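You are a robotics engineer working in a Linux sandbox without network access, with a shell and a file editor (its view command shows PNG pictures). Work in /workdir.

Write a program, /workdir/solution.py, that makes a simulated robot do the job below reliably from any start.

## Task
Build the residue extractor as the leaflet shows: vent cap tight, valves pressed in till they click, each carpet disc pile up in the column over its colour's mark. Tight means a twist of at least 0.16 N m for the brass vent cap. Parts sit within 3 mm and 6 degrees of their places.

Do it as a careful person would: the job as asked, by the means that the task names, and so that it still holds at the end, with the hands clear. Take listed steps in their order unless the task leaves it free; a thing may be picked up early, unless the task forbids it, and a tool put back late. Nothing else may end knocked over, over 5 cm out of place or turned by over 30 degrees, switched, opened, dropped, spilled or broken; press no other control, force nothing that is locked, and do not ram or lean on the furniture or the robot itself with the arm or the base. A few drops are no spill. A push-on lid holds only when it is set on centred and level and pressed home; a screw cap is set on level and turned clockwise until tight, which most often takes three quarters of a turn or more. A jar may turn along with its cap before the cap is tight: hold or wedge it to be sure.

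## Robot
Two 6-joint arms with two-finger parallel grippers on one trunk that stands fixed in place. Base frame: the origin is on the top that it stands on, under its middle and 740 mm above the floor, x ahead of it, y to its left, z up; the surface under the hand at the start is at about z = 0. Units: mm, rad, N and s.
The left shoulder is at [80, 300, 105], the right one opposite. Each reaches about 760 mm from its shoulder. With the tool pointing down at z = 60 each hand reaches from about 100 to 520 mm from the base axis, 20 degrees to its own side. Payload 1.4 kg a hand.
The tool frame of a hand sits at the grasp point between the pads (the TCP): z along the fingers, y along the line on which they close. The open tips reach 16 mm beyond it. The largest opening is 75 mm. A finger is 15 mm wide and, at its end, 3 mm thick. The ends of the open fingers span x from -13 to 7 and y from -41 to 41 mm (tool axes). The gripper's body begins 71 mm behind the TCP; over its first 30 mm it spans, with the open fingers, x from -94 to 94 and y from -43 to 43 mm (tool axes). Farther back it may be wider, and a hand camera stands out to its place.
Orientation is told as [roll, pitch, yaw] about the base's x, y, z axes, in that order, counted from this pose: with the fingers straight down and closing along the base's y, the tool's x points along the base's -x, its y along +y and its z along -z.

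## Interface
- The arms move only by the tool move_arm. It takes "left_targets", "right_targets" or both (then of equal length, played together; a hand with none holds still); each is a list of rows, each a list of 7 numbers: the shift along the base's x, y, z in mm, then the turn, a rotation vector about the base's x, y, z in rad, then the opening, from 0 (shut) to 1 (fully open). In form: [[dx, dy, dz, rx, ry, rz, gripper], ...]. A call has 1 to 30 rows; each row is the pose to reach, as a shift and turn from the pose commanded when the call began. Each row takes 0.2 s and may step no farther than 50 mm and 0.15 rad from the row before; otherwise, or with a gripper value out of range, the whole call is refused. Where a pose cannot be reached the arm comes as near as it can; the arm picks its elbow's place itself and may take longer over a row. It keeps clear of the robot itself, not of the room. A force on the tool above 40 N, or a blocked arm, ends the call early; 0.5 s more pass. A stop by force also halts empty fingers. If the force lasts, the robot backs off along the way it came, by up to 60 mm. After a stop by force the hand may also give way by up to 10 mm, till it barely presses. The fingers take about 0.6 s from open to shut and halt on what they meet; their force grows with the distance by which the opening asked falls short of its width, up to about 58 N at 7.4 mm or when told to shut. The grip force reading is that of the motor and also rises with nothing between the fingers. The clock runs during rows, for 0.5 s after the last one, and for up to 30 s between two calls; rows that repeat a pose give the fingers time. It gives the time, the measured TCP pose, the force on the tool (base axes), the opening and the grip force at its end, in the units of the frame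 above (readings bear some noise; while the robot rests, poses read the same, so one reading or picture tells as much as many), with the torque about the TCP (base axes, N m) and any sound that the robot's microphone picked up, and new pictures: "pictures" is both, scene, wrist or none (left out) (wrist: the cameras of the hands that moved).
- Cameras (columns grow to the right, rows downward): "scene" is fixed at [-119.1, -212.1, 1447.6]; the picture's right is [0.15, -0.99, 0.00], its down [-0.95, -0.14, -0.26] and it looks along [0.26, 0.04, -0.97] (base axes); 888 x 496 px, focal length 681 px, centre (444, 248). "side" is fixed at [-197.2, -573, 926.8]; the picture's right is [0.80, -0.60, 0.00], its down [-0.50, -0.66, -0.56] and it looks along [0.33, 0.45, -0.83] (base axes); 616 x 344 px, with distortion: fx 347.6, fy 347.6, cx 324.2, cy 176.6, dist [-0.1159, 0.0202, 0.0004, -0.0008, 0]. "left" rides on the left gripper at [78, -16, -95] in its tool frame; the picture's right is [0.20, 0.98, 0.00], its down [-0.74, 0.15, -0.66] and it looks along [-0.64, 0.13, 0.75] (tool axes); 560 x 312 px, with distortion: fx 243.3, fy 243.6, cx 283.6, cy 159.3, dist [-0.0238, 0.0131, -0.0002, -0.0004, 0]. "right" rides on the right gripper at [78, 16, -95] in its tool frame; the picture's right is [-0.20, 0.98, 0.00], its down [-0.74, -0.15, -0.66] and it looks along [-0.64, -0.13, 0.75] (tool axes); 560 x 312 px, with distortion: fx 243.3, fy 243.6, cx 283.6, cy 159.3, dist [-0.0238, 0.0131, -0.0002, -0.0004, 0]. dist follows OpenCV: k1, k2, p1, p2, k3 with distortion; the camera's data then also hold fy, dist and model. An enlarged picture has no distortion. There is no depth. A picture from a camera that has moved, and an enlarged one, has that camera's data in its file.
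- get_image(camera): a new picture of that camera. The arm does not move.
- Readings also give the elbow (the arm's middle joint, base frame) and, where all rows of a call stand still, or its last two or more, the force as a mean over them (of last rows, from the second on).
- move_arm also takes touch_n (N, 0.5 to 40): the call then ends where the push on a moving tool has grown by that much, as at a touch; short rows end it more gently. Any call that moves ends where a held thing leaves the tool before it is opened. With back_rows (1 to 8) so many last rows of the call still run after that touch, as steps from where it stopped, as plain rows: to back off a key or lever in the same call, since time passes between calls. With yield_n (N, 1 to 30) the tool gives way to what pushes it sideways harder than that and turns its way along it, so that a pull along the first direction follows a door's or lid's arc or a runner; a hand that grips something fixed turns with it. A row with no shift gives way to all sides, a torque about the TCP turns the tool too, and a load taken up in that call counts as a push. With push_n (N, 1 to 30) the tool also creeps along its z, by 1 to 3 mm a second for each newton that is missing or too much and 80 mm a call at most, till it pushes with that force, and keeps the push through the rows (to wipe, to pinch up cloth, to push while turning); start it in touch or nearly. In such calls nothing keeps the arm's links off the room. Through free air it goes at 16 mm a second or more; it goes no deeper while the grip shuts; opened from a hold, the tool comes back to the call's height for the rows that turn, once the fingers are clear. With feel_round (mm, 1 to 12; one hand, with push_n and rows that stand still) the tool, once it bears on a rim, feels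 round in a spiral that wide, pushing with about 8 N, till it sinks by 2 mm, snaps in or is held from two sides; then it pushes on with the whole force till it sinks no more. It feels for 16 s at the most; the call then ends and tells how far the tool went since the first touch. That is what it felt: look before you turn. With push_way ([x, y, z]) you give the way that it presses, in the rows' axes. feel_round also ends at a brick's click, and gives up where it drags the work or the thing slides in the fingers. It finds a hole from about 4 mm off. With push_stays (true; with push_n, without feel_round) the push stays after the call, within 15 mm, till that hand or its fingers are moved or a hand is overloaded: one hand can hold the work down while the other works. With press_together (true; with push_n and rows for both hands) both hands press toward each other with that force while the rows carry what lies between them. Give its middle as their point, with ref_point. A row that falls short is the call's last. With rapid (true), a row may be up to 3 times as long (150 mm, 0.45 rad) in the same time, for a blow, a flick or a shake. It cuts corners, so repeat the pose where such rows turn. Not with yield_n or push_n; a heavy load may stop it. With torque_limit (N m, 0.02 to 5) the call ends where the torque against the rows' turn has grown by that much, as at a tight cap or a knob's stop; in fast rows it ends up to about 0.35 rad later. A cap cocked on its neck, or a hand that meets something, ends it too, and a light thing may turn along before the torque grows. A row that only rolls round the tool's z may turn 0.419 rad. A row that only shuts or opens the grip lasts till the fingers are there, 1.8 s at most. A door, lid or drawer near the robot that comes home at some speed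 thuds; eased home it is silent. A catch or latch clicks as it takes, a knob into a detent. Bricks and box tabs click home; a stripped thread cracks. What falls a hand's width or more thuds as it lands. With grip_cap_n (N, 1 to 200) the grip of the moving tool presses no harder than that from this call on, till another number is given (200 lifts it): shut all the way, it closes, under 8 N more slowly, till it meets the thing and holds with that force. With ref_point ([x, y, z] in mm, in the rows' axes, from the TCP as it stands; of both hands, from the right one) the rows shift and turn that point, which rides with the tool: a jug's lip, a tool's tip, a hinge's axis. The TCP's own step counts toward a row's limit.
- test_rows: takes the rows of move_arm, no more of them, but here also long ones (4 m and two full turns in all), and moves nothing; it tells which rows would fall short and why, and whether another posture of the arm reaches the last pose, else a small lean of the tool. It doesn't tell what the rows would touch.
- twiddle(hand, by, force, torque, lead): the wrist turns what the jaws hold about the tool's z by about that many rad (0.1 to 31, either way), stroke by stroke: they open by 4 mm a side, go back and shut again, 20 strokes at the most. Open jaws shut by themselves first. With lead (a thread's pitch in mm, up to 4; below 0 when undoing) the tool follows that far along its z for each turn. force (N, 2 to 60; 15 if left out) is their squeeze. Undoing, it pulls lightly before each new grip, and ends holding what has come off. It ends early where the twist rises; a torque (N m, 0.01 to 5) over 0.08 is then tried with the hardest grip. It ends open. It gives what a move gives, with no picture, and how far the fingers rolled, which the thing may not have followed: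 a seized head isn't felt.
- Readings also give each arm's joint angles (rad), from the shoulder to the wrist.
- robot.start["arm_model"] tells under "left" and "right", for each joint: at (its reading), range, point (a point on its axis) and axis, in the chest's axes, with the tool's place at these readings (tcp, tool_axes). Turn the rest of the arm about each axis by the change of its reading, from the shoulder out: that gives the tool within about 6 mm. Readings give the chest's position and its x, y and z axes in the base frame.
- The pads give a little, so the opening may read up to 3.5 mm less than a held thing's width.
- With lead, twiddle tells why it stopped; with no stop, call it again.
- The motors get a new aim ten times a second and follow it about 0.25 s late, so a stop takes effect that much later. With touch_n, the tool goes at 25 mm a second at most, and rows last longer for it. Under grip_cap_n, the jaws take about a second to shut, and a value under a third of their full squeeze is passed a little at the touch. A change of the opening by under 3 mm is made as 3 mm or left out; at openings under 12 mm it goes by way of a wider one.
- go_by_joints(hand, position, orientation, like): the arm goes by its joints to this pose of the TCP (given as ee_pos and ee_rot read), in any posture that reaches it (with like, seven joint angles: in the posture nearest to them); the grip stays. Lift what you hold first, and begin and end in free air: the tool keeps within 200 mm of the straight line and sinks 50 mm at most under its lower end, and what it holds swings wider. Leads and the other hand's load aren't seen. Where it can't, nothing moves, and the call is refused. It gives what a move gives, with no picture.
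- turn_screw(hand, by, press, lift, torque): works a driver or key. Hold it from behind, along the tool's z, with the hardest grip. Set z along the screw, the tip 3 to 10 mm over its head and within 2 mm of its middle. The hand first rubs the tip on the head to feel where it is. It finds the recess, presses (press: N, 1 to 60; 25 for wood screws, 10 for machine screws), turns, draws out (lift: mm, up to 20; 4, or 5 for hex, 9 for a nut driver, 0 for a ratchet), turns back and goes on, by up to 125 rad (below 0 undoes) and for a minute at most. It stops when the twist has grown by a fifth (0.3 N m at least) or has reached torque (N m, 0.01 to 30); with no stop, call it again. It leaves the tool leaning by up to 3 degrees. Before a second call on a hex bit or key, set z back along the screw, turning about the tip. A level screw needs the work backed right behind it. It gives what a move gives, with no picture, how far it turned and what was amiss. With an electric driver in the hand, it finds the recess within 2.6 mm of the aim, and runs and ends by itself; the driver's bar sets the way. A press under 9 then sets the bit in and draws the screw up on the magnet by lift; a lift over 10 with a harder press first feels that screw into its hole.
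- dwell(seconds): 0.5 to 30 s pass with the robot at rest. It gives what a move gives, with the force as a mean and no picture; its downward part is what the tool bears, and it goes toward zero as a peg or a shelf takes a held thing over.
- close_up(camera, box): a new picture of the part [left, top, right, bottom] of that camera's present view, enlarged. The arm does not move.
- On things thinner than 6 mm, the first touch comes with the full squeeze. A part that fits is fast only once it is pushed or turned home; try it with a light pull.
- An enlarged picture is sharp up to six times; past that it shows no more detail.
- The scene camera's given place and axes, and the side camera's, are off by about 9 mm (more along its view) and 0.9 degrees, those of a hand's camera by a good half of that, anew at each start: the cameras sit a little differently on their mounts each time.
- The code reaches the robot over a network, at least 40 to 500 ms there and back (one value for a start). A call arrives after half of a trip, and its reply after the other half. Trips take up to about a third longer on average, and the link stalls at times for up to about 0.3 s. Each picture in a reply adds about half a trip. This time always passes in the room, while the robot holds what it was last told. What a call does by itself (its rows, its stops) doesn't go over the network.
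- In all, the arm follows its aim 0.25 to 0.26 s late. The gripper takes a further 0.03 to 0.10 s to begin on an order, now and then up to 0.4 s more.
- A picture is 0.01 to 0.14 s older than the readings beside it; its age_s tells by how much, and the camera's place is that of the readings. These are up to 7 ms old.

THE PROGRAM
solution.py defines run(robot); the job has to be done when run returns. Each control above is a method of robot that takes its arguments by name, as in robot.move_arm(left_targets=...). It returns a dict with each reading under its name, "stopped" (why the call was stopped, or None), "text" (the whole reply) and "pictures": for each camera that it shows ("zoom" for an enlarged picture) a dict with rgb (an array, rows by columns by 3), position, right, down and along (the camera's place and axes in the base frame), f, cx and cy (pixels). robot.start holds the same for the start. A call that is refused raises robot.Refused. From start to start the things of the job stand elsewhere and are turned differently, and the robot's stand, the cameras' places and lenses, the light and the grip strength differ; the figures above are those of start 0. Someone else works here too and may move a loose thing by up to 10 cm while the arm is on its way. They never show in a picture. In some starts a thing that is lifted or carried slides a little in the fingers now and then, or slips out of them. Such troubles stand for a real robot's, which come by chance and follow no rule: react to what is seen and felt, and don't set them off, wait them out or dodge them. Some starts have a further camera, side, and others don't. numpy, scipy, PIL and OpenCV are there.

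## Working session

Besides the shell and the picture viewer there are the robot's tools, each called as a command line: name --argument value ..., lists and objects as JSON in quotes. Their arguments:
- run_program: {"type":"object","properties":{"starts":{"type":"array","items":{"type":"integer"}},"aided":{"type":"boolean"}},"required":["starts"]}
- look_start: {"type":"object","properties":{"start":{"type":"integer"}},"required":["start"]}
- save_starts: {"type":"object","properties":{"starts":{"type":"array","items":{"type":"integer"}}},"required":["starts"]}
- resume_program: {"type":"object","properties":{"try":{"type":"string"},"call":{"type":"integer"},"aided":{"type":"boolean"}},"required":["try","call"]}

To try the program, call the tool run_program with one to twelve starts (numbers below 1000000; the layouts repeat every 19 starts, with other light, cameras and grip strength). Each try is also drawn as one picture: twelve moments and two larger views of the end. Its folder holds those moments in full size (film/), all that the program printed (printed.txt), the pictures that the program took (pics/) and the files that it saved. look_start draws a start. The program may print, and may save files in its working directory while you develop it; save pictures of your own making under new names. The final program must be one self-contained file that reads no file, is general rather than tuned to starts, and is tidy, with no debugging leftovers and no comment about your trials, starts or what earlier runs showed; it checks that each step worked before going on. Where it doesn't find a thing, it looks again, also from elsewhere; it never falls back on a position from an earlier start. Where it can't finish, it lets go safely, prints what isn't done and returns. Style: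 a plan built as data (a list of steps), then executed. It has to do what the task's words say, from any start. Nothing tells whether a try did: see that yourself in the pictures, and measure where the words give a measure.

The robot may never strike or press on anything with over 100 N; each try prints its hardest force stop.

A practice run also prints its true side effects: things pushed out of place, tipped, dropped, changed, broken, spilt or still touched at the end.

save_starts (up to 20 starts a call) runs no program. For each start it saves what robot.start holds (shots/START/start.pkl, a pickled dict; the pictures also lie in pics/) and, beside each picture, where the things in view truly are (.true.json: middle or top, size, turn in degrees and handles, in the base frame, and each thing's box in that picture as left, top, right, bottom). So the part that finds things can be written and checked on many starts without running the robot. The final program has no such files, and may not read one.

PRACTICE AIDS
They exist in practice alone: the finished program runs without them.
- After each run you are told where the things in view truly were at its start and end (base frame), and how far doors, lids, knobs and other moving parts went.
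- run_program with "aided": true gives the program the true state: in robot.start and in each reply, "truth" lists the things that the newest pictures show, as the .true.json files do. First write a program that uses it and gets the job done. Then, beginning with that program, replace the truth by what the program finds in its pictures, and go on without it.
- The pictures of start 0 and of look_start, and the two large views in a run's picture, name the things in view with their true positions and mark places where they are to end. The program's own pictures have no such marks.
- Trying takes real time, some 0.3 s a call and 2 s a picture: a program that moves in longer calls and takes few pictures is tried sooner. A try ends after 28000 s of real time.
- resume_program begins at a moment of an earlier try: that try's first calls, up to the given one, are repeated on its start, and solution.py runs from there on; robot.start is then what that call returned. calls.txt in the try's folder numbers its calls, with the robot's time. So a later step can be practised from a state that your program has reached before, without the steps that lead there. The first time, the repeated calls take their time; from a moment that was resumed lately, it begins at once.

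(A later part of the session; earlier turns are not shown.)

```bash
cd /workdir/src; wc -l *.py; cat ../dev/t86.out | tail -20; cat p7_hand.py
```

```text
   294 p10_scout.py
   281 p11_carry.py
   156 p12_work.py
   287 p13_fit.py
    89 p14_plan.py
   167 p1_geometry.py
   219 p2_shapes.py
   127 p3_parts.py
   390 p4_vision.py
    89 p5_body.py
   142 p6_search.py
   234 p7_hand.py
   127 p8_planner.py
   214 p9_cell.py
  2816 total
column 0.456 -> 0.485 z2:19->18.7 r0:3->3.3 za:21.3->21.6 zi:67->66.7
# ------------------------------------------------------------ driving an arm

WEIGHTS = {"rack": 0.8, "lid": 1.6, "cap": 0.4}


class Trouble(Exception):
    """A step that did not go as it should."""


class Hand:
    """One arm with its gripper and camera.

    The joints stick and trail their aim. So the aim leads each joint by its
    friction band while it moves, and returns to the band's middle at rest.
    """

    BAND = np.array([0.009, 0.018, 0.019, 0.02, 0.019, 0.014])
    RESPONSE = np.array([0.38, 0.55, 0.55, 0.33, 0.33, 0.38])
    STIFFNESS = np.array([80.0, 80.0, 80.0, 10.0, 10.0, 10.0]) * 1000

    def __init__(self, cell, name):
        self.cell, self.name, self.side = cell, name, SIDES[name]
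        start = cell.robot.start
        self.wrist = Wrist(cell.filter, self.side, self.read_joints(start))
        self.camera = Node(cell.filter, camera_pose(start["pictures"][name]),
                           [4.5] * 3 + [0.005] * 3, self.wrist, (0, 0, 0))
        self.lens = View(start["pictures"][name], self.camera)
        self.leads = np.array([-self.BAND, self.BAND])
        self.aim, self.squeeze = None, None
        self.load, self.load_width, self.mishaps = None, 0.0, []
        self.read(start)
        self.grip = self.opening

    def read_joints(self, reply):
        """Joint angles, from their coarse readings sharpened by the tool's pose."""
        a, b, _, c, d, e, f = reply[self.name + "_joint angles"]
        joints = np.array([-self.side * a, b, c, d, -self.side * (e - np.pi / 2), -self.side * f])
        axes = Rotation.from_euler("xyz", reply[self.name + "_ee_rot"]).as_matrix() @ FINGERS_DOWN
        told, pose = frame(reply[self.name + "_ee_pos"], axes), tool_pose(self.side, joints)
        weights = np.repeat([0.006, 1.0], 3)
        slopes = joint_twists(self.side, joints, pose[:3, 3]) * weights[:, None]
        miss = twist_between(pose, told, pose[:3, 3]) * weights
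        return joints + np.linalg.solve(slopes.T @ slopes + np.eye(6), slopes.T @ miss)

    def read(self, reply):
        self.wrist.read(self.read_joints(reply))
        self.opening = float(reply[self.name + "_opening"])

    @property
    def pose(self):
        return self.wrist.pose

    @property
    def joints(self):
        return self.wrist.angles

    @property
    def fingers(self):
        return finger_shape(round(max(self.opening, self.load_width), 1)).solids.moved(self.pose).grown(0.7)

    @property
    def solids(self):
        balls = [link_balls(joint_frames(self.side, self.joints)), carry_balls(self.pose, palm_balls(self.side))]
        return Solids.join([self.fingers, ball_solids(np.vstack(balls))])

    @property
    def load_balls(self):
        return self.load and carry_balls(self.load.local, self.load.shape.balls)

    @property
    def sag(self):
        return self.sag_at(self.joints)

    def sag_at(self, joints):
        if not self.load:
            return np.zeros(6)
        return self.bias(joints, UP * WEIGHTS.get(self.load.kind, 0.1), carry(self.load.local, self.load.middle))

    @property
    def rest_aim(self):
        return self.wrist.joints + self.leads.mean(0) + self.sag

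    def take_aim(self):
        """Tells the arm to stay where it is, after which its aim is known."""
        self.aim = self.rest_aim
        pose = tool_pose(self.side, self.aim)
        angles = Rotation.from_matrix(pose[:3, :3] @ FINGERS_DOWN).as_euler("xyz")
        self.cell.call("go_by_joints", hand=self.name, position=pose[:3, 3].tolist(),
                       orientation=angles.tolist())

    def send(self, aims, **options):
        """Runs through the joint aims, a row each, split where a row is too long."""
        if self.aim is None:
            self.take_aim()
        stops, last = [], tool_pose(self.side, self.aim)
        for start, end in zip([self.aim, *aims], aims):
            for count in itertools.count(1):
                part = [start + (end - start) * (i + 1) / count for i in range(count)]
                poses = [tool_pose(self.side, aim) for aim in part]
                steps = np.array([twist_between(a, b, a[:3, 3]) for a, b in zip([last, *poses], poses)])
                if norm(steps[:, :3], axis=1).max() < 48 and norm(steps[:, 3:], axis=1).max() < 0.145:
                    break
            stops, last = stops + list(zip(part, poses)), poses[-1]
        if self.squeeze:
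            options["grip_cap_n"] = self.squeeze
        for first in range(0, len(stops), 30):
            batch, origin = stops[first:first + 30], tool_pose(self.side, self.aim)
            rows = [self.row(origin, pose, self.grip) for _, pose in batch]
            reply = self.cell.call("move_arm", **{self.name + "_targets": rows}, **options)
            self.aim = batch[-1][0]
            if reply["stopped"]:
                self.aim = self.wrist.joints
                raise Trouble(f"the {self.name} arm was stopped: {reply['stopped']}")
        return reply

    def permits(self, path, opening):
        """Whether the robot, which keeps clear of itself, would let the arm follow some joint angles."""
        if self.aim is None:
            self.take_aim()
        path = [self.wrist.reading_for(joints) for joints in path[:12]]
        aloft = np.r_[path[0][0], 0.0, 1.3, 1.0, 0.0, path[0][5]]
        lead_in = [*np.linspace(self.aim, aloft, 7)[1:], *np.linspace(aloft, path[0], 7)[1:-1]]
        origin = tool_pose(self.side, self.aim)
        rows = [self.row(origin, tool_pose(self.side, joints), opening) for joints in lead_in + path]
        text = self.cell.call("test_rows", **{self.name + "_targets": rows})["text"]
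        short = re.search(r"fall short: row ([\d, ]+)", text)
        return not short or int(short[1].split()[-1]) <= len(lead_in)

    @staticmethod
    def row(origin, pose, opening):
        return [*twist_between(origin, pose, origin[:3, 3]).tolist(), min(1.0, opening / FULL_OPENING)]

    def bias(self, joints, force, point=(0, 0, 0)):
        """The shift of the aim that makes a point in the tool frame push with a force."""
        place = carry(tool_pose(self.side, joints), point)
        return joint_twists(self.side, joints, place)[:3].T @ force / self.STIFFNESS

    def glide(self, path, hold=3, free=True, force=None, point=(0, 0, 0), relax=True):
        """Follows true joint angles and comes to rest at the last of them."""
        path = [self.wrist.reading_for(joints) for joints in path]
        aims, way, last = [], np.zeros(6), self.wrist.joints
        for joints in path:
            moving = np.abs(joints - last) > 0.0008
            way, last = np.where(moving, np.sign(joints - last), way), np.where(moving, joints, last)
            aims.append(joints + self.leads.mean(0) + way * (self.leads[1] - self.leads[0]) / 2)
        aims += [aims[-1]] * (hold - 1) + [path[-1] + self.leads.mean(0)] * relax
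        if force is not None:
            aims = [aim + self.bias(aim, force, point) for aim in aims]
        reply = self.send([aim + self.sag_at(aim) for aim in aims])
        if free and np.abs(path[-1] - self.wrist.joints).max() > 0.08:
            self.aim = None
            raise Trouble(f"the {self.name} arm did not get where it was sent")
        if free and hold >= 3:
            self.learn(way, 0.45 * np.clip(path[-1] - self.wrist.joints, -0.012, 0.012))
        return reply

    def line(self, *targets, step=8.0):
        """Joint angles along straight lines through tool poses."""
        poses = []
        for start, end in zip([self.pose, *targets], targets):
            twists = spaced(np.zeros(6), twist_between(start, end, start[:3, 3]), [step] * 3 + [step / 120] * 3)
            poses += [nudged(start, twist, start[:3, 3]) for twist in twists]
        path = solve_joints(self.side, np.array(poses))
        if joint_room(path).min() < 0:
            raise Trouble(f"the {self.name} arm cannot keep to a straight line")
        return path

    def pulse(self, change):
        """A brief tug that moves stuck joints by a small, bounded amount."""
        way, before = np.sign(change), self.wrist.joints
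        tug = np.where(way > 0, self.leads[1], self.leads[0]) + way * 0.003 + change / self.RESPONSE
        self.send([np.where(way != 0, before + self.sag + tug, self.rest_aim), self.rest_aim + change])
        short = (change - (self.wrist.joints - before)) / self.RESPONSE
        self.learn(way, 0.7 * np.clip(short, -0.016, 0.016))

    def learn(self, way, shift):
        """Shifts the edges of the friction bands that the joints just ran on."""
        self.leads += shift * np.array([way < 0, way > 0]) + 0.4 * shift * np.array([way > 0, way < 0])
        middle, half = self.leads.mean(0), (self.leads[1] - self.leads[0]) / 2
        self.leads = np.clip(middle, -0.04, 0.04) + np.outer([-1, 1], np.clip(half, 0.6 * self.BAND, 1.7 * self.BAND))

    def small_step(self, point, twist, scales):
        """The joint change for a small twist about a point. It moves as few joints as
        will put the tool's turn right, since each one that comes unstuck lands a little off."""
        slopes = scales @ joint_twists(self.side, self.joints, point)
        wanted, best = scales @ twist, (math.inf, None)
        for used in map(np.array, itertools.product((0, 1), repeat=6)):
            part = slopes * used
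            change = np.linalg.solve(part.T @ part + np.eye(6) * 100, part.T @ wanted)
            cost = np.sum((part @ change - wanted) ** 2) + np.sum((part * (0.0007 + 0.2 * np.abs(change))) ** 2)
            best = min(best, (cost + 100 * change @ change, change), key=lambda item: item[0])
        if np.abs(slopes @ best[1] - wanted)[3:].max() < 0.9:
            return best[1]
        change = np.linalg.solve(slopes.T @ slopes + np.eye(6) * 30, slopes.T @ wanted)
        return change / max(1.0, np.abs(change).max() / 0.15)

    def steer(self, miss, scales, tries=7):
        """Nudges the arm till the scaled twist that miss() gives is within one.
        If that fails, it may have met something, and what it felt is not learnt."""
        leads = self.leads.copy()
        for _ in range(tries):
            point, twist = miss()
            if np.abs(scales @ twist).max() < 1:
                return
            change = self.small_step(point, twist, scales)
            if np.abs(change).max() > 0.016:
                self.glide([self.joints + change])
            elif change.any():
                self.pulse(change)
        if np.abs(scales @ miss()[1]).max() > 3:
            self.leads = leads

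    @contextmanager
    def trying(self, tool):
        """Remembers the tool pose if there is trouble at it."""
        try:
            yield
        except Trouble:
            self.mishaps.append(tool)
            raise

    def wariness(self, tools):
        """What tool poses cost for being like those at which there was trouble."""
        cost = np.zeros(tools.shape[:-2])
        for mishap in self.mishaps:
            near = norm(tools[..., :3, 3] - mishap[:3, 3], axis=-1) < 25
            cost += near * (0.7 + 2 * np.exp(-(norm(tools[..., :3, :3] - mishap[:3, :3], axis=(-2, -1)) / 0.6) ** 2))
        return cost

    def set_fingers(self, opening, squeeze=None):
        self.grip, self.squeeze = opening, squeeze or self.squeeze
        if self.aim is None:
            self.take_aim()
        return self.send([self.aim] * 2)
```

```bash
cd /workdir/src; cat p1_geometry.py p5_body.py
```

```text
"""Builds the residue extractor with two soft-jointed arms.

Every part has a wire-and-solid model. Fitting those models to the edges in
the pictures feeds one Kalman filter, which holds the poses of the parts, of
the cameras and the errors of the joint readings. The job is a list of steps;
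for each of them a grasp and a path are searched in that picture of the table,
and the hand camera steers the last millimetres and checks the outcome.
Lengths are in mm, angles in rad, poses are 4 x 4 matrices in the base frame.
"""
import itertools
import math
import re
from contextlib import contextmanager
from copy import copy
from dataclasses import dataclass, replace
from functools import cached_property, lru_cache, partial
from types import SimpleNamespace

import cv2
import numpy as np
from scipy.linalg import eigh
from scipy.spatial import ConvexHull
from scipy.spatial.transform import Rotation

norm = np.linalg.norm
UP = np.array([0.0, 0.0, 1.0])


# ---------------------------------------------------------------- geometry

def frame(place=(0, 0, 0), axes=None):
    pose = np.eye(4)
    pose[:3, 3] = place
    if axes is not None:
        pose[:3, :3] = axes
    return pose


def turn(axis, angle):
    """The pose that turns about x, y or z (axis 0, 1 or 2)."""
    pose, i, j = np.eye(4), (axis + 1) % 3, (axis + 2) % 3
    pose[i, i] = pose[j, j] = math.cos(angle)
    pose[j, i] = math.sin(angle)
    pose[i, j] = -pose[j, i]
    return pose


def inverse(pose):
    return frame(-pose[:3, :3].T @ pose[:3, 3], pose[:3, :3].T)


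def carry(pose, points):
    return np.asarray(points, float) @ pose[:3, :3].T + pose[:3, 3]


def shifted(pose, offset):
    return frame(offset) @ pose


def unit(vector):
    return np.asarray(vector, float) / (norm(vector) + 1e-12)


def rotation(vector):
    return cv2.Rodrigues(np.array(vector, float))[0]


def rotation_vector(axes):
    return Rotation.from_matrix(axes).as_rotvec()


def swing(start, end):
    """The smallest rotation that takes one direction to another."""
    axis = np.cross(start, end)
    angle = math.atan2(norm(axis), np.dot(start, end))
    if norm(axis) < 1e-9:
        axis = np.cross(start, [0.6, 0.8, 0.01])
    return rotation(unit(axis) * angle)


def angle_between(a, b):
    return math.atan2(norm(np.cross(a, b)), np.dot(a, b))


def nudged(pose, twist, pivot):
    """The pose turned by twist[3:] about the pivot and shifted by twist[:3]."""
    axes = rotation(twist[3:])
    return frame(pivot + twist[:3] - axes @ pivot, axes) @ pose


def twist_between(start, end, pivot):
    """The twist about the pivot that nudges one pose into the other."""
    move = end @ inverse(start)
    return np.r_[carry(move, pivot) - pivot, rotation_vector(move[:3, :3])]


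def cross_matrix(v):
    return np.array([[0, -v[2], v[1]], [v[2], 0, -v[0]], [-v[1], v[0], 0]])


def spaced(start, end, step):
    """Evenly spaced points after start, up to and including end."""
    start, end = np.asarray(start, float), np.asarray(end, float)
    count = max(1, math.ceil(np.max(np.abs(end - start) / step)))
    return start + (end - start) * np.arange(1, count + 1)[:, None] / count


# -------------------------------------------------------------- kinematics

SIDES = {"left": 1, "right": -1}
FINGERS_DOWN = np.diag([-1.0, 1.0, -1.0])
JOINT_AXES = (2, 1, 1, 1, 0, 2)
LINKS = ((20, 0, 0), (0, 0, 264), (-60, 0, 245), (0, 0, 74), (0, 0, 0), (44, 0, 166.3))
JOINT_LOW = np.array([-2.583, -1.535, 0.035, -1.535, -1.535, -2.059])
JOINT_HIGH = np.array([2.583, 2.059, 3.054, 1.535, 1.535, 2.059])


def arm_root(side):
    return np.array([60.0, 300.0 * side, 105.0])


def joint_frames(side, joints):
    """The frame after each of the six joints, then that of the tool."""
    pose, frames = frame(arm_root(side)), []
    for axis, angle, link in zip(JOINT_AXES, joints, LINKS):
        pose = pose @ turn(axis, angle)
        frames.append(pose)
        pose = pose @ frame(link)
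    return frames + [pose]


def tool_pose(side, joints):
    return joint_frames(side, joints)[-1]


def joint_twists(side, joints, point):
    """How a point on the tool shifts and turns with each joint (6 x 6)."""
    frames = np.array(joint_frames(side, joints)[:6])
    axes = frames[range(6), :3, JOINT_AXES]
    return np.c_[np.cross(axes, point - frames[:, :3, 3]), axes].T


def solve_joints(side, poses):
    """Joint angles for one tool pose or an array of them; NaN out of reach."""
    axes = poses[..., :3, :3]
    wrist = poses[..., :3, 3] - axes @ LINKS[5] - arm_root(side)
    swivel = np.arctan2(wrist[..., 1], wrist[..., 0])
    cos, sin = np.cos(swivel)[..., None], np.sin(swivel)[..., None]
    ahead = cos * axes[..., 0, :] + sin * axes[..., 1, :]
    across = cos * axes[..., 1, :] - sin * axes[..., 0, :]
    pitch = (np.arctan2(ahead[..., 2], axes[..., 2, 2]) + 0.5) % (2 * np.pi) - 0.5
    out = np.hypot(wrist[..., 0], wrist[..., 1]) - LINKS[0][0] - LINKS[3][2] * np.sin(pitch)
    high = wrist[..., 2] - LINKS[3][2] * np.cos(pitch)
    upper, fore = LINKS[1][2], norm(LINKS[2])
    with np.errstate(invalid="ignore"):
        bend = np.arccos((out ** 2 + high ** 2 - upper ** 2 - fore ** 2) / (2 * upper * fore))
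    shoulder = np.arctan2(out, high) - np.arctan2(fore * np.sin(bend), upper + fore * np.cos(bend))
    elbow = bend - math.atan2(LINKS[2][0], LINKS[2][2])
    return np.stack([swivel, shoulder, elbow, pitch - shoulder - elbow,
                     -np.arcsin(np.clip(across[..., 2], -1, 1)),
                     np.arctan2(across[..., 0], across[..., 1])], axis=-1)


def joint_room(joints):
    """How far the joints are from their nearest stop; negative beyond it."""
    room = np.minimum(joints - JOINT_LOW, JOINT_HIGH - joints).min(axis=-1)
    return np.nan_to_num(room, nan=-1.0)
# ------------------------------------------------------- the robot's own body

FULL_OPENING = 75.0
FINGER_TIP, FINGER_FRONT = 15.5, 7.0


def finger_back(z):
    return np.interp(z, (-60, -50, -40, -20, 0, FINGER_TIP), (-96, -90, -66, -42, -20, -6))


def finger_thickness(z):
    return np.interp(z, (-60, -42, -12, FINGER_TIP), (27, 20, 7.7, 2.8))


@lru_cache(maxsize=64)
def finger_shape(opening):
    """The fingers as the hand's own camera sees them, in the tool frame."""
    tip, outer, knee = (5.8, 0.1, 14.3), (6.5, 2.8, 14.9), (6.6, 7.7, -13.4)
    heel, waist = (-6.4, 0.1, 14), [(6.6, 1.4, -13.4), (-29.2, 0.7, -13.4), (-29.2, 5, -13.4)]
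    root = list(itertools.product((7, -70), (3, 28), (-62,)))
    shape = Shape().box((-98, 12), (-43, 43), (-86, -61))
    for sign in (-1, 1):
        def placed(*corners):
            return (np.array(corners) + [0, opening / 2, 0]) * [1, sign, 1]
        shape.line(*placed((6.9, 19.7, -43), knee, outer, tip, heel, (-36.3, 0.8, -22)))
        shape.bulk(placed(tip, outer, knee, heel, (-6.4, 2.8, 14), *waist))
        shape.bulk(placed(knee, *waist, *root))
    return shape


@lru_cache(maxsize=64)
def finger_balls(opening):
    balls = []
    for z in (14, 11, 7.5, 3.5, -1, -6, -12, -19, -28, -38, -50):
        radius = finger_thickness(z) / 2
        back, front = finger_back(z) + radius, FINGER_FRONT - radius
        for x in (back, *spaced([back], [front], 2 * radius + 1)[:, 0]):
            balls += [(x, sign * (opening / 2 + radius), z, radius) for sign in (-1, 1)]
    return np.array(balls)


@lru_cache(maxsize=2)
def palm_balls(side):
    rail = [(x, y, -73, 16) for x in (-85, -64, -43, -22, -1) for y in (-31, -10, 10, 31)]
    motor = [(-44, 0, -105, 34), (-44, 0, -135, 34), (-86, 0, -98, 18), (-44, 0, -166, 40)]
    stalk = [(x, -side * x / 5, -121, 14) for x in (-5, 15, 35, 55)]
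    return np.array(rail + motor + stalk + [(84, -17 * side, -108, 22)], float)


def link_balls(frames):
    """Balls along the upper arm (first six) and the forearm."""
    upper = [(0, 0, 0, 48), (-4, 0, 50, 46)] + [(-4, 0, z, 38) for z in np.linspace(100, 264, 4)]
    fore = [(-60, 0, z, 38) for z in np.linspace(30, 245, 6)]
    return np.vstack([carry_balls(frames[1], np.array(upper)), carry_balls(frames[2], np.array(fore))])


def arm_balls(side, joints, opening):
    frames = joint_frames(side, joints)
    hand = np.vstack([palm_balls(side), finger_balls(round(opening))[::3] + [0, 0, 0, 4]])
    return np.vstack([link_balls(frames), carry_balls(frames[-1], hand)])


def ball_gap(one, other):
    apart = norm(one[:, None, :3] - other[:, :3], axis=2)
    return float((apart - one[:, 3:] - other[:, 3]).min())


def ball_solids(balls):
    """Solids that enclose the balls."""
    planes = np.repeat(Shape().box((-1, 1), (-1, 1), (-1, 1)).solids.planes, len(balls), axis=0)
    planes[..., 3] = -np.einsum("nfi,ni->nf", planes[..., :3], balls[:, :3]) - balls[:, 3:]
    return Solids(planes, balls * [1, 1, 1, 1.25], np.ones(len(balls), bool))


def stand_shape():
    """The trunk, which leans back, and the turrets of the arms."""
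    shape = Shape().turned((48, 0), (48, 32), (36, 32), (30, 105))
    for heights in ((100, 250), (250, 400), (400, 550), (550, 750)):
        shape.bulk([(x + 33 - z / 3, y, z) for x in (-22, 22) for y in (-22, 22) for z in heights])
    for side in SIDES.values():
        x, y, _ = arm_root(side)
        shape.turned((38, 0), (38, 50), (50, 60), (50, 145), at=(x, y))
    return shape


STAND = stand_shape().solids
KEEP_OUT = np.array([(60, 300 * side + y, 36.5, 42) for side in SIDES.values() for y in range(-72, 73, 24)]
                    + [(32 * math.cos(angle), 32 * math.sin(angle), 30, 30) for angle in np.arange(0, 6.2, 0.7)]
                    + [(0.38 * (72 - z), 0, z, 35) for z in range(60, 480, 30)])
```

```bash
cd /workdir/src; cat p8_planner.py p9_cell.py
```

```text
# ---------------------------------------------------------------- planning

class Room:
    """A convex outline on the table, within which there is known to be no wall."""

    def __init__(self):
        self.corners, self.walls = np.zeros((0, 2)), None

    def widen(self, places, radius=0.0):
        ways = np.array([(math.cos(angle), math.sin(angle)) for angle in np.arange(16) * np.pi / 8])
        rims = np.asarray(places)[:, None, :2] + np.reshape(radius, (-1, 1, 1)) * ways
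        hull = ConvexHull(np.vstack([self.corners, *rims]))
        self.corners, self.walls = hull.points[hull.vertices], hull.equations

    def clearance(self, balls):
        return 25.0 - (balls[:, :2] @ self.walls[:, :2].T + self.walls[:, 2] + balls[:, 3:]).max()


class Space:
    """What one arm has to keep clear of, with the other arm as it stands or in given postures."""

    def __init__(self, cell, hand, without=(), ceiling=0.0, postures=()):
        self.hand, self.side, self.ground, self.room = hand, hand.side, ceiling, cell.room
        self.solids = Solids.join([STAND] + [thing.solids for thing in cell.things
                                             if thing not in without and thing is not hand.load])
        other = cell.other(hand)
        self.other = np.vstack([arm_balls(other.side, joints, other.opening) for joints in postures or [other.joints]])

    def gaps(self, joints, opening, load=None, limit=25.0, floor=True):
        """How far the arm is from things, the floor, the robot's body, the other arm and the walls.
        A load is given as balls in the tool frame."""
        frames = joint_frames(self.side, joints)
        fingers = carry_balls(frames[-1], finger_balls(round(opening)))
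        palm, links = carry_balls(frames[-1], palm_balls(self.side)), link_balls(frames)
        groups = [fingers, palm, links[5:]] + ([] if load is None else [carry_balls(frames[-1], load)])
        things, balls = limit, np.vstack(groups)
        for group in groups:
            things = self.solids.clearance(group, things)
        low = balls if floor else palm
        hand = np.vstack([fingers[::3] + [0, 0, 0, 6], palm])
        body = ball_gap(hand, np.vstack([KEEP_OUT, links[:6], self.other[:3]])) + 7
        other = ball_gap(np.vstack([hand, links[4:]]), self.other[3:]) - 22
        return np.minimum(limit, [things, (low[:, 2] - low[:, 3]).min() - self.ground, body, other,
                                  self.room.clearance(balls)])

    def clearance(self, joints, opening, load=None, limit=25.0, floor=True):
        return self.gaps(joints, opening, load, limit, floor).min() if joint_room(joints) > 0 else -math.inf

    def headroom(self, tool, opening, load=None, least=0.0):
        """The height, from the least on, to which the tool should rise straight to be well clear."""
        best, most = least, -math.inf
        for rise in least + np.arange(0, 101, 10):
            joints = solve_joints(self.side, shifted(tool, UP * rise))
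            if joint_room(joints) < 0.05:
                break
            gaps = self.gaps(joints, opening, load, 12.0)
            if gaps[2:].min() < 0.8 and rise > least or gaps[0] < min(most, 0.8) - 1:
                break
            if gaps[:2].min() > most + 1:
                best, most = rise, gaps[:2].min()
        return best

    def route(self, start, goal, opening, load=None):
        """Joint waypoints from start to goal, well clear of everything, or None."""
        if joint_room(goal) < 0:
            return None
        ends = [(tool_pose(self.side, joints)[:3, 3], self.gaps(joints, opening, load)) for joints in (start, goal)]
        tightest = min(0.0, joint_room(start))

        @lru_cache(maxsize=None)
        def is_clear(a, b, margin):
            for joints in spaced(a, b, (0.03, 0.035, 0.04, 0.06, 0.08, 0.15)):
                place = tool_pose(self.side, joints)[:3, 3]
                needs = np.min([gaps - 1.5 + 0.15 * norm(place - end) for end, gaps in ends], axis=0)
                if (joint_room(joints) < tightest
                        or (self.gaps(joints, opening, load, margin) < np.minimum(needs, margin)).any()):
                    return False
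            return True

        def raised(joints):
            yield joints
            for lift in (0.12, 0.25, 0.45, 0.7):
                yield joints - np.eye(6)[1] * lift
                yield np.clip(joints + lift * np.array([0, -1.2, 0.5, 0.2, 0, 0]), JOINT_LOW + 0.1, JOINT_HIGH - 0.1)

        routes = [[start, a, b, goal] for a in raised(start) for b in raised(goal)]
        routes += [[start, a, np.r_[a[0], FOLDED[1:]], np.r_[b[0], FOLDED[1:]], b, goal]
                   for _, a, b, _ in routes]
        routes.sort(key=lambda way: norm(np.diff(way, axis=0) * [1, 1, 1, 0.6, 0.6, 0.4], axis=1).sum())
        for margin in (24.0, 10.0):
            for way in routes:
                legs = [(tuple(a), tuple(b)) for a, b in zip(way, way[1:]) if norm(b - a) > 1e-6]
                if all(is_clear(a, b, margin) for a, b in sorted(legs, key=lambda leg: math.dist(*leg))):
                    return [np.array(b) for _, b in legs]
        return None


FOLDED = np.array([0.0, -0.55, 2.15, 0.9, 0.0, 0.0])
PARKED, PARTS_HEIGHT = 0.6, 75.0


def posture_cost(joints):
    room = joint_room(joints)
    cost = (8 * np.maximum(0, 0.3 - room) ** 2 + 0.25 * joints[..., 4] ** 2 + 0.06 * joints[..., 5] ** 2
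            + 2 * np.maximum(0, 0.9 - joints[..., 2]) ** 2)
    return np.where(room > 0.08, cost, math.inf)


VIEWPOINTS = np.array([
    turn(2, bearing) @ turn(1, math.radians(dip)) @ turn(0, roll) @ frame((-distance, 0, 0))
    @ frame(axes=[[0, 0, 1], [-1, 0, 0], [0, -1, 0]]) @ turn(0, -0.22)
    for bearing in np.arange(0, 6.28, 0.35) for dip in (23, 35, 48, 61, 74, 87)
    for roll in np.arange(0, 6.28, 0.524) for distance in (250, 320, 400, 500)])


def vantages(hand, point):
    """Joint angles from which a hand's camera sees a point past the fingers, its places, and costs."""
    tools = shifted(VIEWPOINTS, point) @ inverse(hand.camera.local)
    joints, sights = solve_joints(hand.side, tools), VIEWPOINTS[:, :3, 3]
    costs = posture_cost(joints) + 0.15 * np.abs(joints - hand.joints).max(1) + norm(sights, axis=1) / 400
    costs[tools[:, 2, 3] < PARTS_HEIGHT + 40] = math.inf
    return joints, point + sights, np.nan_to_num(costs, nan=math.inf, posinf=math.inf)


def from_above(joints, ways):
    """A preference for vantages that look down steeply."""
    return 4 * np.maximum(0, 0.86 - ways[:, 2])
# -------------------------------------------------------------- the work cell

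LEAST_MERIT = {"vial": 0.33, "base": 0.36, "plate": 0.36, "strip": 0.45, "lid": 0.35}
DOUBT = np.array([4.0, 4.0, 4.0, 0.04, 0.04, 0.04])


class Thing(Node):
    """A part or a fixture on the table, and the directions from which it has been seen."""

    def __init__(self, estimator, kind, pose, sigmas):
        self.kind, self.sights, self.misses, self.pile = kind, [], 0, None
        super().__init__(estimator, pose, sigmas, None, self.shape.middle)

    @property
    def shape(self):
        return SHAPES[self.kind]

    @property
    def solids(self):
        return self.shape.solids.moved(self.pose)

    @property
    def points(self):
        return carry(self.pose, self.shape.balls[:, :3])

    @property
    def small(self):
        return self.kind in RESTING_TILTS

    @property
    def held(self):
        return isinstance(self.parent, Wrist)

    @property
    def confirmed(self):
        """Whether it was put where it is, or has been seen from two sides, once from near by."""
        return bool(self.parent) or any(angle_between(a, b) > 0.3 and min(norm(a), norm(b)) < 560
                                        for a, b in itertools.combinations(self.sights, 2))


class Cell:
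    """The robot, its cameras and what is known of the things around it."""

    def __init__(self, robot):
        self.robot, self.filter, self.room, self.sounds = robot, Filter(), Room(), ""
        self.things = [Thing(self.filter, "foot", frame(arm_root(side) * [1, 1, 0]), [0.6] * 3 + [0.003] * 3)
                       for side in SIDES.values()]
        self.hands = [Hand(self, name) for name in SIDES]
        self.lenses = {hand.name: hand.lens for hand in self.hands}
        self.fixed = [name for name in ("scene", "side") if name in robot.start["pictures"]]
        for name in self.fixed:
            picture = robot.start["pictures"][name]
            self.lenses[name] = View(picture, Node(self.filter, camera_pose(picture), [7, 7, 10] + [0.012] * 3))
        for lens in self.lenses.values():
            lens.camera.white = table_white(lens, self.blockers(lens))
        for hand in self.hands:
            balls = np.vstack([arm_balls(hand.side, hand.joints, hand.opening), np.r_[arm_root(hand.side), 200]])
            self.room.widen(balls, balls[:, 3])

    def other(self, hand):
        return self.hands[1 - self.hands.index(hand)]

    def all_of(self, *kinds):
        return [thing for thing in self.things if thing.kind in kinds]

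    def call(self, name, **arguments):
        try:
            reply = getattr(self.robot, name)(**arguments)
        except self.robot.Refused as refusal:
            raise Trouble(f"{name} was refused: {refusal}") from None
        self.sounds += "".join(line for line in reply["text"].splitlines() if line.startswith("heard"))
        for hand in self.hands:
            if hand.name + "_ee_pos" in reply:
                hand.read(reply)
        return reply

    def picture(self, name, box=None):
        if box is None:
            return View(self.call("get_image", camera=name)["pictures"][name], self.lenses[name].camera)
        reply = self.call("close_up", camera=name, box=[float(edge) for edge in box])
        return View(reply["pictures"]["zoom"], self.lenses[name].camera)

    def zoom(self, name, points, margin=0.0):
        """A picture enlarged to hold the points and a margin (mm) around them."""
        lens = self.lenses[name]
        pixels = np.clip(lens.project(points)[0], 0, lens.size)
        pad = margin * lens.scale(np.mean(points, 0))
        share = np.clip(((np.ptp(pixels, axis=0) + 2 * pad) / lens.size).max(), 0.18, 1)
        half = lens.size * share / 2
        middle = np.clip((pixels.min(0) + pixels.max(0)) / 2, half, lens.size - half)
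        box = np.clip(np.r_[middle - half, middle + half], 0, np.tile(lens.size, 2))
        return self.picture(name, box if share < 0.85 else None)

    def blockers(self, view, but=(), slack=0.0):
        """The solids that may stand between a camera and some things."""
        groups = [STAND.pick(STAND.heights(view.eye[None]).max(0)[:, 0] > 100).grown(slack / 2)]
        groups += [thing.solids.grown(0.3) for thing in self.things if thing not in but]
        for hand in self.hands:
            if hand.camera is view.camera:
                groups += [hand.fingers, ball_solids(link_balls(joint_frames(hand.side, hand.joints))[:9])]
            else:
                groups.append(hand.solids.grown(slack))
        return Solids.join(groups)

    def share_in_sight(self, view, thing):
        """How much of a thing's outline a view has in sight."""
        whole = Trace(view, thing.shape, thing.pose, NOTHING, 2.0, 100, cropped=False)
        seen = view.inside(whole.pixels) & ~self.blockers(view, [thing]).hide(whole.points, view.eye)
        return seen.sum() / max(len(whole), 20)

    def fit(self, view, thing, doubt=0.0):
        prior = self.filter.relation(thing, view.camera, thing.centre)[1] + np.diag(np.square(doubt * DOUBT))
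        return fit_shape(view, thing.shape, thing.pose, prior, self.blockers(view, [thing]))

    def convinces(self, view, thing, fit, least):
        if fit.merit < max(least, LEAST_MERIT.get(thing.kind, 0.4)) or fit.surprise > 45:
            return False
        if thing.kind == "disc":
            return fit.count >= 15 and all(colour_checks(view, thing.shape, fit.pose, self.blockers(view, [thing])))
        return fit.count >= 25

    def overrules(self, view, thing, wide, near):
        """Whether a wider search has found a thing clearly better, and elsewhere in the picture."""
        if wide.merit < max(near.merit + (0.15 if near.merit > 0.5 else 0.07), 0.44):
            return False
        blockers = self.blockers(view, [thing])
        if thing.kind in COLOURFUL and not all(colour_checks(view, thing.shape, wide.pose, blockers)):
            return False
        return ((thing.small or wide.weakest > 0.35 and wide.count >= 60)
                and Trace(view, thing.shape, wide.pose, blockers).offset(near.pose @ inverse(wide.pose)) > 0.7)

    def observe(self, view, thing, least=0.0):
        """Fits a thing in a view. A convincing fit goes into the filter, and its merit is returned.
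        If a wider search overrules it, the filter was too sure of itself."""
        near, wide = self.fit(view, thing), self.fit(view, thing, 1.0)
        fit = wide if self.overrules(view, thing, wide, near) else near
        if not self.convinces(view, thing, fit, least):
            return 0.0
        if fit is wide:
            self.filter.loosen(thing.slot, np.minimum(thing.sigmas, DOUBT))
            if view.camera.parent:
                view.camera.parent.loosen()
        self.filter.absorb(thing, view.camera, thing.shape, fit)
        thing.sights = thing.sights[-12:] + [view.eye - thing.centre]
        return fit.merit

    def take_bearings(self, view):
        """Corrects a camera by the large things in its view: all at once, then the clearest first."""
        shares = {thing: self.share_in_sight(view, thing) for thing in self.things
                  if not thing.small and not thing.held}
        order = sorted((thing for thing in shares if shares[thing] > 0.3),
                       key=lambda thing: (thing.kind in ("foot", "strip", "leaflet"), -shares[thing]))
        if len(order) > 1:
            group, anchor = Group(order), order[0]
            prior = self.filter.relation(anchor, view.camera, carry(anchor.pose, group.middle))[1]
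            if np.trace(prior[:3, :3]) > 16:
                fit = fit_shape(view, group, anchor.pose, 1.5 * prior, self.blockers(view, order), 5)
                if fit.merit > 0.25 and fit.count > 50:
                    self.filter.absorb(anchor, view.camera, group, fit, 3.0)
        return [thing for thing in order if self.observe(view, thing)]

    def find_fingers(self, hand, view):
        """Corrects the mount of a hand's camera by where it sees the fingers."""
        shape = finger_shape(round(hand.opening, 1))
        prior = self.filter.relation(hand.wrist, hand.camera, carry(hand.pose, shape.middle))[1]
        fit = fit_shape(view, shape, hand.pose, prior, NOTHING)
        if fit.support > 0.6:
            self.filter.absorb(hand.wrist, hand.camera, shape, fit)

    def travel(self, hand, goal, opening=None, ceiling=0.0):
        """Takes the arm through free air to the given joint angles."""
        width = hand.opening if hand.load else max(hand.opening, opening or 0)
        way = Space(self, hand, ceiling=ceiling).route(hand.joints, goal, width, hand.load_balls)
        if way is None:
            raise Trouble(f"no free path for the {hand.name} arm")
        if opening is not None:
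            hand.grip = opening
        path = [hand.joints]
        for joints in way:
            path += list(spaced(path[-1], joints, 0.11))
            path.insert(-1, joints + 0.25 * (path[-2] - joints))
        hand.glide(path[1:] or [goal])

    def parking(self, hand, swivel=PARKED):
        """The folded posture that is turned outward as far as asked, or as the walls allow."""
        for angle in np.arange(swivel, -0.6, -0.1):
            joints = np.r_[hand.side * angle, FOLDED[1:]]
            if self.room.clearance(arm_balls(hand.side, joints, FULL_OPENING)) > 25:
                break
        return joints

    def park(self, hand, swivel=PARKED):
        goal = self.parking(hand, swivel)
        if np.abs(hand.joints - goal).max() > 0.11:
            self.travel(hand, goal, ceiling=PARTS_HEIGHT)

    def face(self, hand, targets, preference=from_above, postures=()):
        """Takes a hand to where its camera sees most of some points, and tells whether it could."""
        space, point = Space(self, hand, ceiling=PARTS_HEIGHT, postures=postures), targets.mean(0)
        screens = Solids.join([STAND, self.other(hand).solids] + [thing.solids for thing in self.things if not thing.small])
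        joints, eyes, costs = vantages(hand, point)
        costs = costs + preference(joints, (eyes - point) / norm(eyes - point, axis=1, keepdims=True))
        found = []
        for index in np.argsort(costs)[:400]:
            if costs[index] == math.inf or len(found) > 2 and costs[index] > sorted(found)[2][0]:
                break
            hidden = screens.hide(targets + unit(eyes[index] - point) * 3, eyes[index]).mean()
            if hidden < 0.7 and space.clearance(joints[index], FULL_OPENING) > 20:
                found.append((costs[index] + 3 * hidden, index))
        for _, index in sorted(found)[:3]:
            if Space(self, hand, ceiling=PARTS_HEIGHT).route(hand.joints, joints[index], FULL_OPENING):
                self.travel(hand, joints[index], FULL_OPENING, PARTS_HEIGHT)
                return True
        return False
```

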